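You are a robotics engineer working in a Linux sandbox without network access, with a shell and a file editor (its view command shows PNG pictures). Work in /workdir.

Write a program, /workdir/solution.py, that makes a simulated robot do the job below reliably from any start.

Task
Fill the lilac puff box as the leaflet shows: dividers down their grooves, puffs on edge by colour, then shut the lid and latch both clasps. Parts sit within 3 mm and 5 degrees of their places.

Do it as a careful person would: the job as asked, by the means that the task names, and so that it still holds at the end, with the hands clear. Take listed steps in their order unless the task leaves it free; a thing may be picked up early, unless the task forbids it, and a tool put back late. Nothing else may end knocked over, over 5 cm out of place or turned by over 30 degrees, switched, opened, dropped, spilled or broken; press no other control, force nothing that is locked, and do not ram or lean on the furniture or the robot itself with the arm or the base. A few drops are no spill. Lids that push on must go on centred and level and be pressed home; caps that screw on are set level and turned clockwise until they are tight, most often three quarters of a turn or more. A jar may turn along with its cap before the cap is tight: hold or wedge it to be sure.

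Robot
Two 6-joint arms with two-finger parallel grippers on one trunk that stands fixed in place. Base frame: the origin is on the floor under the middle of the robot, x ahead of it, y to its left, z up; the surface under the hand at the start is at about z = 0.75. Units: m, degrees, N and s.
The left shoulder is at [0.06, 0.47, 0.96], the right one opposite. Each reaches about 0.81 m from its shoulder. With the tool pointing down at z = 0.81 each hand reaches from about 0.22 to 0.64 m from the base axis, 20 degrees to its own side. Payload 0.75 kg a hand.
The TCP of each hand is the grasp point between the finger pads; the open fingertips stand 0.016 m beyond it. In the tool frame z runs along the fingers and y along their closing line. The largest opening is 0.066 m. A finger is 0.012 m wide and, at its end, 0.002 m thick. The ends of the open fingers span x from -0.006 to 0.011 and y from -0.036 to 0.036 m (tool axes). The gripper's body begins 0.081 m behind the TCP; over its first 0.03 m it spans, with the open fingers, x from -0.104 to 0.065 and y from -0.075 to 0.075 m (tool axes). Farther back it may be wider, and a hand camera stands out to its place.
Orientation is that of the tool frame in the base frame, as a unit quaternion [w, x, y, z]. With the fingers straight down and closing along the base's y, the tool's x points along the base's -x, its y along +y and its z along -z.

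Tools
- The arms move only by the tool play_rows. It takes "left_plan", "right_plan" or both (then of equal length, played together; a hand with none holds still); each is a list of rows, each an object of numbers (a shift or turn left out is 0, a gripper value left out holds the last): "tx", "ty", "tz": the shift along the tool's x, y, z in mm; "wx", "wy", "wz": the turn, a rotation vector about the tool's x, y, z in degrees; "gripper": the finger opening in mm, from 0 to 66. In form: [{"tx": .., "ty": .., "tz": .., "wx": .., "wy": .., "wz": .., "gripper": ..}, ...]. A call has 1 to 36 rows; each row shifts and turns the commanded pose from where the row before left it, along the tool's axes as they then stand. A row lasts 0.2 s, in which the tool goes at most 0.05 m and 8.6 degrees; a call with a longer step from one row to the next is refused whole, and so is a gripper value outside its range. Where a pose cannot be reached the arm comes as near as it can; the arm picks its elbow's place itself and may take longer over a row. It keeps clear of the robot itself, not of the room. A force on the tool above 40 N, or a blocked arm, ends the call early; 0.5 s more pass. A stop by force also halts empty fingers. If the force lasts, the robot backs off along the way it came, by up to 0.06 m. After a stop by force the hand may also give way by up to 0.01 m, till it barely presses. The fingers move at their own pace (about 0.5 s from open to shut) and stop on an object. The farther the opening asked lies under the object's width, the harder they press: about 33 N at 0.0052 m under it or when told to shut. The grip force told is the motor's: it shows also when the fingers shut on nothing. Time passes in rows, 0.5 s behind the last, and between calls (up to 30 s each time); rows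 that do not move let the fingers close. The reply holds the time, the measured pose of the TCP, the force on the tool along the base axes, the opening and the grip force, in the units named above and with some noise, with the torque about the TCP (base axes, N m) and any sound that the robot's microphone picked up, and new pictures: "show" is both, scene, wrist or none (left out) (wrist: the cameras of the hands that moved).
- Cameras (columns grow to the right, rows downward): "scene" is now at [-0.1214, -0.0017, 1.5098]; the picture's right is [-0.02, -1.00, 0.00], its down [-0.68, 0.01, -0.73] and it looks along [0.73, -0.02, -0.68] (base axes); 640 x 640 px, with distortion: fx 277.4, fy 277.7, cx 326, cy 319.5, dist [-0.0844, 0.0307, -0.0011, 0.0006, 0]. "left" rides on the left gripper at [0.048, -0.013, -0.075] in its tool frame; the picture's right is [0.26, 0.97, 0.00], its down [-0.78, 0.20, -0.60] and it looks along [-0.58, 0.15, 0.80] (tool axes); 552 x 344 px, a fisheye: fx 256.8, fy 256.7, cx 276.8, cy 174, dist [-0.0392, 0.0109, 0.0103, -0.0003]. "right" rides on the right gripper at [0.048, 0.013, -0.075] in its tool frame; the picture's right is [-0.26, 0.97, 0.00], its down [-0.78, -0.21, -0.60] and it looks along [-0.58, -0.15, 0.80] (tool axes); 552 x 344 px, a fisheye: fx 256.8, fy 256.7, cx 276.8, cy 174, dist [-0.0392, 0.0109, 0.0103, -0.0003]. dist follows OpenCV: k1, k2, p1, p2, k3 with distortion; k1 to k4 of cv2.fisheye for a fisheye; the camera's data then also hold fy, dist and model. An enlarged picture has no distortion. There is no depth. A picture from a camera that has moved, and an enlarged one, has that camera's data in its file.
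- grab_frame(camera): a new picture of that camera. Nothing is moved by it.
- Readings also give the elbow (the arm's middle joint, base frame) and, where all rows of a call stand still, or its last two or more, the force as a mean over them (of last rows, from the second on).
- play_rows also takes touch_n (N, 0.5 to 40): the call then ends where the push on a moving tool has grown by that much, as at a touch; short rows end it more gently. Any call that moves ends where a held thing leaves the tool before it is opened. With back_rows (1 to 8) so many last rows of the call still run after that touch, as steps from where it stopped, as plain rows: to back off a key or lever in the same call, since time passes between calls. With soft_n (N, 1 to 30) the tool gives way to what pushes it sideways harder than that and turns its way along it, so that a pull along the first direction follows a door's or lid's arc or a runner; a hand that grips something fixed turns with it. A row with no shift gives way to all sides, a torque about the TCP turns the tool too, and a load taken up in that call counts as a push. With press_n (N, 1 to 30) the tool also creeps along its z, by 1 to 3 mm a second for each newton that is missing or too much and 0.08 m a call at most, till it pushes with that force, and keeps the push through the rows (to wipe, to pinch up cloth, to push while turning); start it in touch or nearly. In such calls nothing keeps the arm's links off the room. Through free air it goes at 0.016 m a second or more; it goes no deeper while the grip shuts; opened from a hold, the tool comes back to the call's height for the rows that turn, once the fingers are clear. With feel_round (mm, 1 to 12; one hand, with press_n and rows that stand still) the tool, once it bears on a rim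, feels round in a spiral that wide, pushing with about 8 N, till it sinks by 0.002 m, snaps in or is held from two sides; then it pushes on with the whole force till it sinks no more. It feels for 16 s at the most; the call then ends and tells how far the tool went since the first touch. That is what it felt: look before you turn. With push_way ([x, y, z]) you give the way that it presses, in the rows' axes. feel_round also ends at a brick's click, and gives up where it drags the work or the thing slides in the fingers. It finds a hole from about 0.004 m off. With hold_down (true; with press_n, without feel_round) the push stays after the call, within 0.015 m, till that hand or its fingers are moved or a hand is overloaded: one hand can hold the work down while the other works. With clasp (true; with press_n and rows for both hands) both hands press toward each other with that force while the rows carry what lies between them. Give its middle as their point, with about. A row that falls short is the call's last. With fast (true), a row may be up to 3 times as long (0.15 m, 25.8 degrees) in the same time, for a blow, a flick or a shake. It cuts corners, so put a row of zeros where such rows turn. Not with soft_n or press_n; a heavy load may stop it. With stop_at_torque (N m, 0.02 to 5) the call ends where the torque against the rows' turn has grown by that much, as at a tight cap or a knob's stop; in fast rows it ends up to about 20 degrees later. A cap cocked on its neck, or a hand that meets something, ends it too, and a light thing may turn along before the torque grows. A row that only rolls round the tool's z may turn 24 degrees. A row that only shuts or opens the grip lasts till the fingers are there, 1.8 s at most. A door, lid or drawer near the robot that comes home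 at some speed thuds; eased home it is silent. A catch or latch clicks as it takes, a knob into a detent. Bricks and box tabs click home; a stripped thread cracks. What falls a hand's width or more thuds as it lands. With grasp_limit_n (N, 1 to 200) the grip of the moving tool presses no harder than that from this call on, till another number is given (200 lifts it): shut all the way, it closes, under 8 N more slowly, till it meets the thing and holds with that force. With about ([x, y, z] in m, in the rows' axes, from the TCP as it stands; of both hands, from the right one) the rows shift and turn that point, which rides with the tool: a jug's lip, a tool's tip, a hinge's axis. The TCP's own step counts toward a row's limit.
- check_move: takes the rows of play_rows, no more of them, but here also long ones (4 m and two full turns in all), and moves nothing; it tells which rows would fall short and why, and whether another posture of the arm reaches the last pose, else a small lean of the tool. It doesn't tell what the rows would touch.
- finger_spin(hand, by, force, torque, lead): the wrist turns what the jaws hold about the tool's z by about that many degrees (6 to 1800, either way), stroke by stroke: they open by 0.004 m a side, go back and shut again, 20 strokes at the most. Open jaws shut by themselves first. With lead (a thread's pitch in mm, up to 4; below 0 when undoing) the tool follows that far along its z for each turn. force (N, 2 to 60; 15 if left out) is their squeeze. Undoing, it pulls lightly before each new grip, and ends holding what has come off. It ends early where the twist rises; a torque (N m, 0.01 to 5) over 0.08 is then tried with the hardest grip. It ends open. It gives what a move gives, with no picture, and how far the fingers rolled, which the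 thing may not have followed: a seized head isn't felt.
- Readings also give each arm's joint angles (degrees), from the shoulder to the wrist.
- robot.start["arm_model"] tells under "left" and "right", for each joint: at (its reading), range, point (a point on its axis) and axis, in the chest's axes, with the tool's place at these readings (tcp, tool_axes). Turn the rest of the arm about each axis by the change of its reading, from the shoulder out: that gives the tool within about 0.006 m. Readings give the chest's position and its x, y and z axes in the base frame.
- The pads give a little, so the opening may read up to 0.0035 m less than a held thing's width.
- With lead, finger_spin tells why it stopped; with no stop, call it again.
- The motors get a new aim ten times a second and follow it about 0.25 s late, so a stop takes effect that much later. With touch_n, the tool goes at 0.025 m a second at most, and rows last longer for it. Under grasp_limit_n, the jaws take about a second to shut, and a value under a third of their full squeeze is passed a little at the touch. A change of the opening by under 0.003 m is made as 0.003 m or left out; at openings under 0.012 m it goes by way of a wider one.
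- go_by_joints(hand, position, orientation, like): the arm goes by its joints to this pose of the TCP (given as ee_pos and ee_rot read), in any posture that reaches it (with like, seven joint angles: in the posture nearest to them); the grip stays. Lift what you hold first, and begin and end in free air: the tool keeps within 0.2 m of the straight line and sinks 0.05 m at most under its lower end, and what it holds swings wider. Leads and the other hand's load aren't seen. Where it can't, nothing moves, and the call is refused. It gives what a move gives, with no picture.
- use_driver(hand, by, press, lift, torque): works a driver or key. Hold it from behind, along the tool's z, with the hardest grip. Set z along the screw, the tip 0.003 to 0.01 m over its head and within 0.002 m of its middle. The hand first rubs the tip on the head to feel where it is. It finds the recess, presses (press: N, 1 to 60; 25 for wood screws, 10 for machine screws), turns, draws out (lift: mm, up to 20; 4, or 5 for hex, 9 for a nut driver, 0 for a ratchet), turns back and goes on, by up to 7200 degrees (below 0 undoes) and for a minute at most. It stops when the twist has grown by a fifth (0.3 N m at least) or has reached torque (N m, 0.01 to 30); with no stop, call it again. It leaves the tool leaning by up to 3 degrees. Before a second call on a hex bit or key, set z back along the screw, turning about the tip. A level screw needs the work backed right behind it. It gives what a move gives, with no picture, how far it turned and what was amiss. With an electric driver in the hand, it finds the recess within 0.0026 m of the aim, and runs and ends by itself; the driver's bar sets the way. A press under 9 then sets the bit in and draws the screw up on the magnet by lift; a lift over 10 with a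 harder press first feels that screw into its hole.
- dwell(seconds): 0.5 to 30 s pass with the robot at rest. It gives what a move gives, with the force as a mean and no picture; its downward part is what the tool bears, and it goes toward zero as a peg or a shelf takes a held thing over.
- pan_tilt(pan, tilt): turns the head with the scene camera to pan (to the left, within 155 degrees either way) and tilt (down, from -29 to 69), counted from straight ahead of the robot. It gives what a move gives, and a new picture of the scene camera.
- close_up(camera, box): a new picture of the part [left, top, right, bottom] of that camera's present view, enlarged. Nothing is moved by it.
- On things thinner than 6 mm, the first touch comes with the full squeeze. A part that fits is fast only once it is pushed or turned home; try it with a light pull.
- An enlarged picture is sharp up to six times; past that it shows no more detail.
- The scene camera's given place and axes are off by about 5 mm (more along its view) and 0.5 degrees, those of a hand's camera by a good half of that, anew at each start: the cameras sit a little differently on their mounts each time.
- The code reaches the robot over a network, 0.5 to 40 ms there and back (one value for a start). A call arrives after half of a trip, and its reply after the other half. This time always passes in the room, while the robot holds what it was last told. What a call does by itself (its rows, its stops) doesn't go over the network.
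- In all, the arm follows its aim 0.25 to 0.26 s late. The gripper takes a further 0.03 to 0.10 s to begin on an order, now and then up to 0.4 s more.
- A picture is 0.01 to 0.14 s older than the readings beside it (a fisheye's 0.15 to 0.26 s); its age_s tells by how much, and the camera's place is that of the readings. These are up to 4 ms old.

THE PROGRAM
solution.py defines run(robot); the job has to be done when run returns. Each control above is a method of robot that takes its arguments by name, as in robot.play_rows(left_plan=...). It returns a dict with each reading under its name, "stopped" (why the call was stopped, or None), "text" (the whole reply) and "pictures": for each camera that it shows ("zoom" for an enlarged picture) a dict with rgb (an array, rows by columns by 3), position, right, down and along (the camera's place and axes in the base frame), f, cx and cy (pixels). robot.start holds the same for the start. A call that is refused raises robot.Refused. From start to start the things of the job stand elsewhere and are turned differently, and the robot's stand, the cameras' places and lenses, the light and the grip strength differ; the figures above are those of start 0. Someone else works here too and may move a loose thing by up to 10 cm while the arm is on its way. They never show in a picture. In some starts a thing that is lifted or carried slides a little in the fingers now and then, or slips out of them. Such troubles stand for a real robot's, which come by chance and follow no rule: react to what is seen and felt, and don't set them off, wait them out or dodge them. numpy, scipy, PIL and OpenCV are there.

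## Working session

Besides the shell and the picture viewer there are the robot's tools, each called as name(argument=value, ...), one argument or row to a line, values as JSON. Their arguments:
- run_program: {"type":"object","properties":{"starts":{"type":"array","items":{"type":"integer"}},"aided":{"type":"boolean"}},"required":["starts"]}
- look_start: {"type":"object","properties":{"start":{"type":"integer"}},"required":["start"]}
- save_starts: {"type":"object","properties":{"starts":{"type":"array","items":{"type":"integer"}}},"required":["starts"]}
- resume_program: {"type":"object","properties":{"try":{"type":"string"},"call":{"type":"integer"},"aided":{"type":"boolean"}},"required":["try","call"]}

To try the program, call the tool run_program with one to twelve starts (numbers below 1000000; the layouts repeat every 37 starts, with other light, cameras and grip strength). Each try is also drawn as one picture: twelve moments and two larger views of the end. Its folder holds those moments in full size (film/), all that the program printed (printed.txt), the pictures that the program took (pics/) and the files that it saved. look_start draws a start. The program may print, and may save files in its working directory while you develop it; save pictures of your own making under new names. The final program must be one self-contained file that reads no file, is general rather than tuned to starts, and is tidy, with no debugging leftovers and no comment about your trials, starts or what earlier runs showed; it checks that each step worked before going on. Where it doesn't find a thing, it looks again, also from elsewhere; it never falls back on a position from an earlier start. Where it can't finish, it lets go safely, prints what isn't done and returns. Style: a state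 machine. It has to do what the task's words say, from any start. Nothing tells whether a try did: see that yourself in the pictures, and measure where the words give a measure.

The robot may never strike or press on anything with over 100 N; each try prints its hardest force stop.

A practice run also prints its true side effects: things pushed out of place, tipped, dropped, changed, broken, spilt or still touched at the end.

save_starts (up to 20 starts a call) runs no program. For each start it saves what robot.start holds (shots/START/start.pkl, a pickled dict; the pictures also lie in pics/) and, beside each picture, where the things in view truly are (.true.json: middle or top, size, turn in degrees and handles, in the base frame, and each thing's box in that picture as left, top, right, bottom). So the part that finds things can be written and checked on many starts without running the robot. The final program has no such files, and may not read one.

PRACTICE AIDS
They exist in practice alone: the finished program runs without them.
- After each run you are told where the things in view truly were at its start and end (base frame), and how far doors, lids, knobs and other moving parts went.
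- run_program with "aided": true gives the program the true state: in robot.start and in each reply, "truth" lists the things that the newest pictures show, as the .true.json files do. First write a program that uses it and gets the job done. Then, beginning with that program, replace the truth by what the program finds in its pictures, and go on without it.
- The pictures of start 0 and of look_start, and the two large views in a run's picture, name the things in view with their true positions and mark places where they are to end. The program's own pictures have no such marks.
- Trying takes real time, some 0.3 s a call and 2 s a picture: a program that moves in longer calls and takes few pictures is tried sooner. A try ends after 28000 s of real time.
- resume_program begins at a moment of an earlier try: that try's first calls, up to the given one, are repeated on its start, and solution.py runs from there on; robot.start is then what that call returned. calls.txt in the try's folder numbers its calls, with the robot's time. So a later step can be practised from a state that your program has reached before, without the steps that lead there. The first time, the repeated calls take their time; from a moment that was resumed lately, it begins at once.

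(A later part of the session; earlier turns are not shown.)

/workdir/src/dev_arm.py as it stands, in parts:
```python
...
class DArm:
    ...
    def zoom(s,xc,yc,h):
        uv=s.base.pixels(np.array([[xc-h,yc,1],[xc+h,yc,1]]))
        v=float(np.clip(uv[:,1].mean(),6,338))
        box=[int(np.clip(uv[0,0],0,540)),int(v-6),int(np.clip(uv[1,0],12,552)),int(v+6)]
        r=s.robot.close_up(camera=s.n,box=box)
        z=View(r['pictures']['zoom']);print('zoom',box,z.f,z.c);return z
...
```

View /workdir/v/b.png

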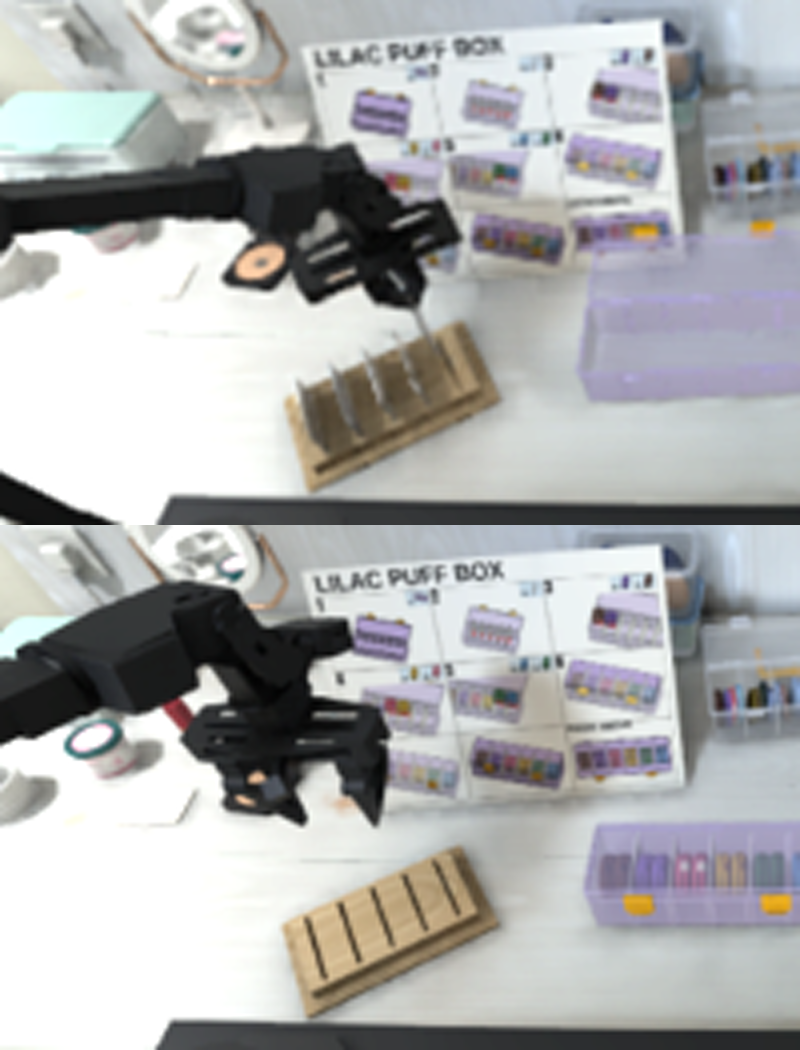

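```bash
cd /workdir && python - <<'E'
import cv2,glob,numpy as np
F=sorted(glob.glob('runs/081_start702/film/*.png'))
c=lambda f:cv2.resize(np.clip(cv2.imread(f)[110:260,230:470]*1.4,0,255).astype(np.uint8),(640,400),interpolation=cv2.INTER_CUBIC)
cv2.imwrite('v/b2.png',np.hstack([c(F[1]),c(F[-1])]))
ims=[]
for s in range(700,712):
    f=max(glob.glob('runs/081_start%d/pics/*zoom.png'%s),key=lambda p:int(p.split('/')[-1].split('_')[0]))
    im=cv2.imread(f);im=np.clip(im*(200/np.percentile(im,97)),0,255).astype(np.uint8)
    im=cv2.resize(im,(400,400),interpolation=cv2.INTER_AREA);cv2.putText(im,str(s),(5,22),0,0.7,(0,0,255),2);ims.append(im)
cv2.imwrite('v/c2.png',np.vstack([np.hstack(ims[i:i+4]) for i in (0,4,8)]))
E
```

```text
(no output)
```

View /workdir/v/b2.png

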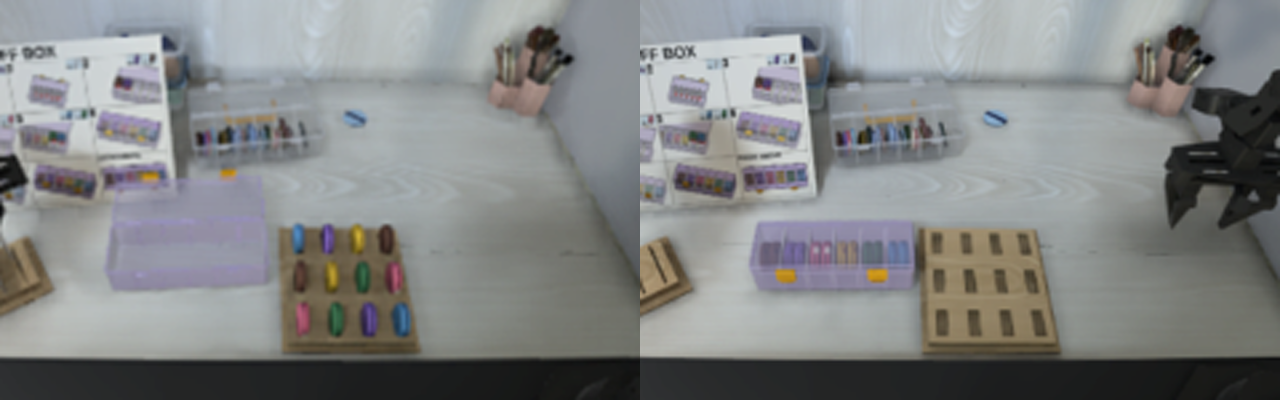

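View /workdir/v/c2.png

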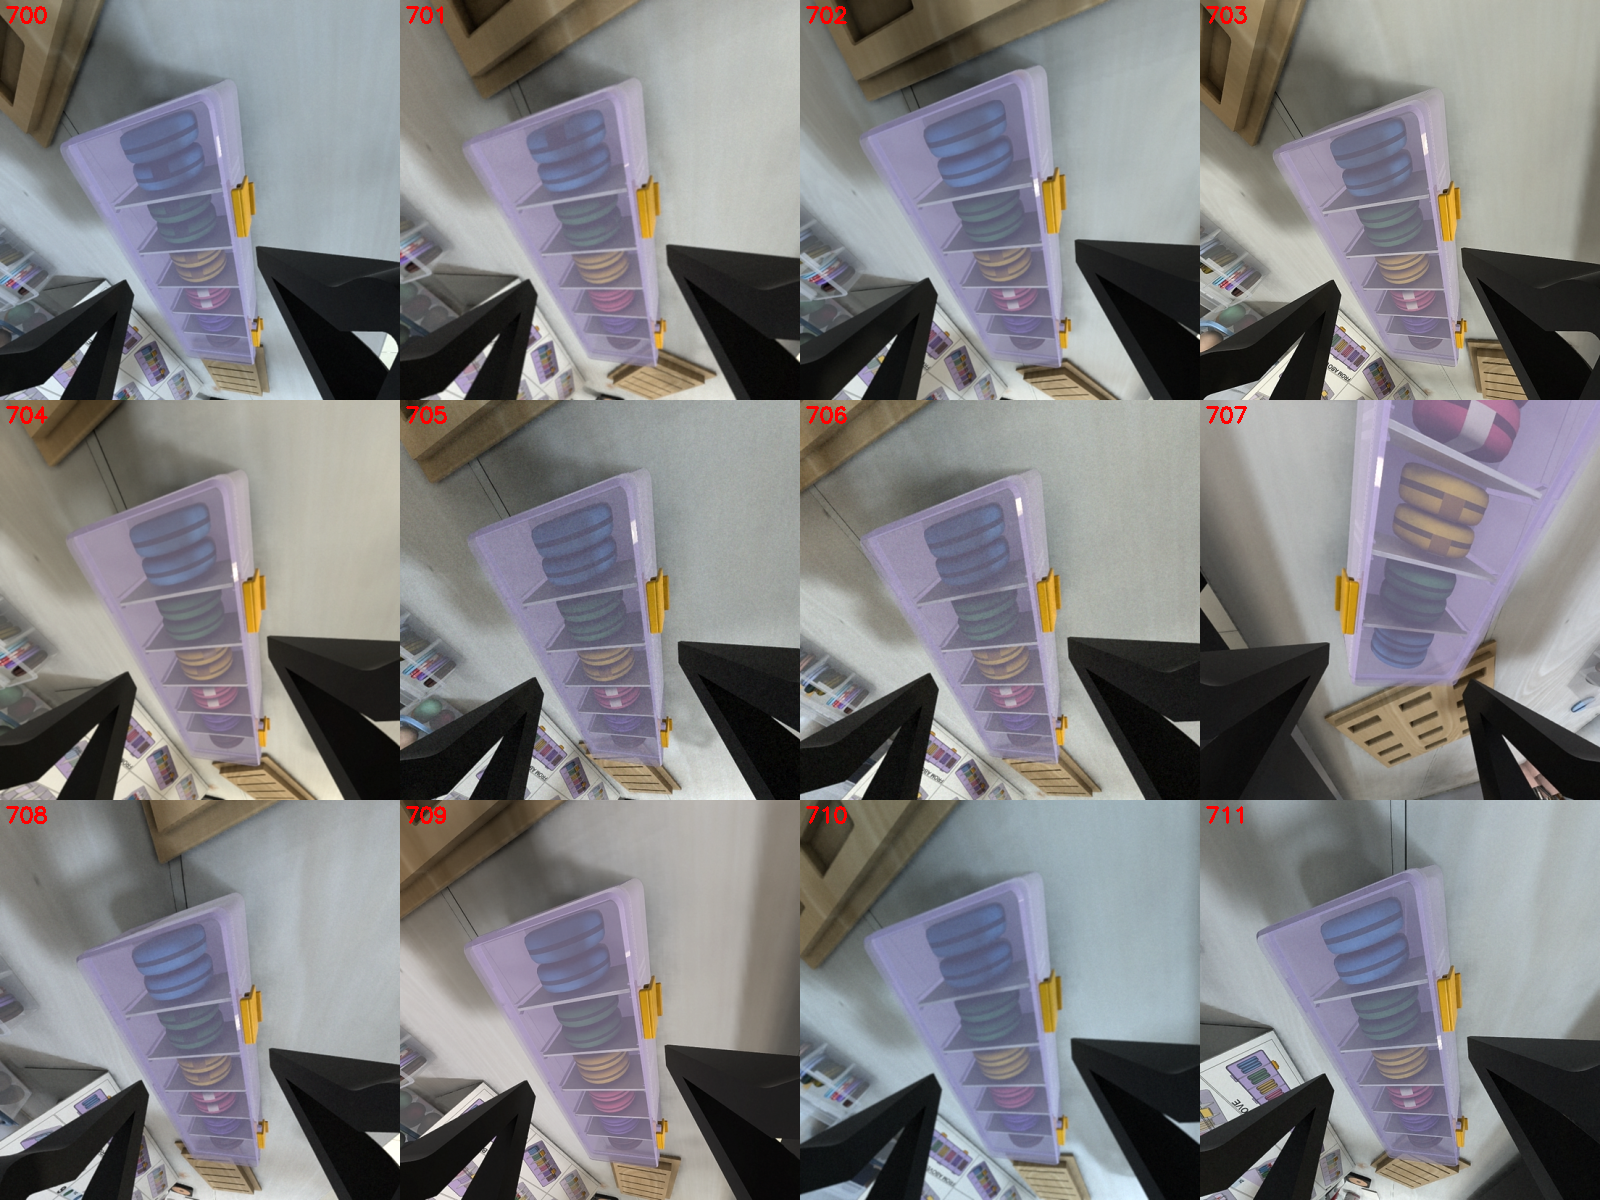

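```bash
cd /workdir && cmp solution.py old/final_081.py && echo same && python3 -m py_compile solution.py && echo compiles && wc -l solution.py && grep -nE "truth|open\(|pickle|imwrite|\.save\(" solution.py | head; python3 score081.py 2>&1 | tail -20
```

```text
same
compiles
2544 solution.py
700 box frame: div 1.2 puff 2.6 (P2 [ 2.6 -0.4]) | dividers frame: div 0.8 puff 1.7 (P2 [ 1.6 -0.2]) | yaw 1.0
701 box frame: div 1.0 puff 1.7 (P0 [-0.2 -1.7]) | dividers frame: div 0.6 puff 2.4 (P9 [-2.4  0.1]) | yaw 1.0
702 box frame: div 1.1 puff 1.2 (P4 [0.5 1.2]) | dividers frame: div 1.0 puff 1.3 (P8 [-1.3  0.2]) | yaw 1.0
703 box frame: div 1.6 puff 1.4 (P4 [-0.7 -1.2]) | dividers frame: div 1.2 puff 1.7 (P8 [-1.7  0. ]) | yaw 1.0
704 box frame: div 2.1 puff 2.2 (P3 [ 1.9 -1. ]) | dividers frame: div 1.4 puff 1.5 (P9 [-1.2 -0.9]) | yaw 1.0
705 box frame: div 1.9 puff 1.8 (P0 [-0.4 -1.7]) | dividers frame: div 1.5 puff 1.3 (P0 [ 0.4 -1.3]) | yaw 1.0
706 box frame: div 1.2 puff 2.0 (P0 [ 1.6 -1.2]) | dividers frame: div 1.1 puff 1.5 (P0 [ 0.6 -1.4]) | yaw 2.0
707 box frame: div 1.4 puff 0.8 (P1 [-0.8 -0.3]) | dividers frame: div 1.0 puff 1.5 (P9 [-1.2  0.9]) | yaw 1.0
708 box frame: div 1.5 puff 1.9 (P9 [ 1.4 -1.3]) | dividers frame: div 1.3 puff 1.6 (P4 [0.3 1.5]) | yaw 2.0
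709 box frame: div 0.9 puff 2.3 (P8 [0.7 2.2]) | dividers frame: div 0.6 puff 2.5 (P8 [0.5 2.5]) | yaw 1.0
710 box frame: div 1.0 puff 1.5 (P7 [1.4 0.6]) | dividers frame: div 0.8 puff 1.5 (P7 [1.3 0.8]) | yaw 1.0
711 box frame: div 1.8 puff 1.8 (P0 [ 0.2 -1.8]) | dividers frame: div 0.9 puff 2.3 (P9 [-2.2  0.7]) | yaw 1.0
```

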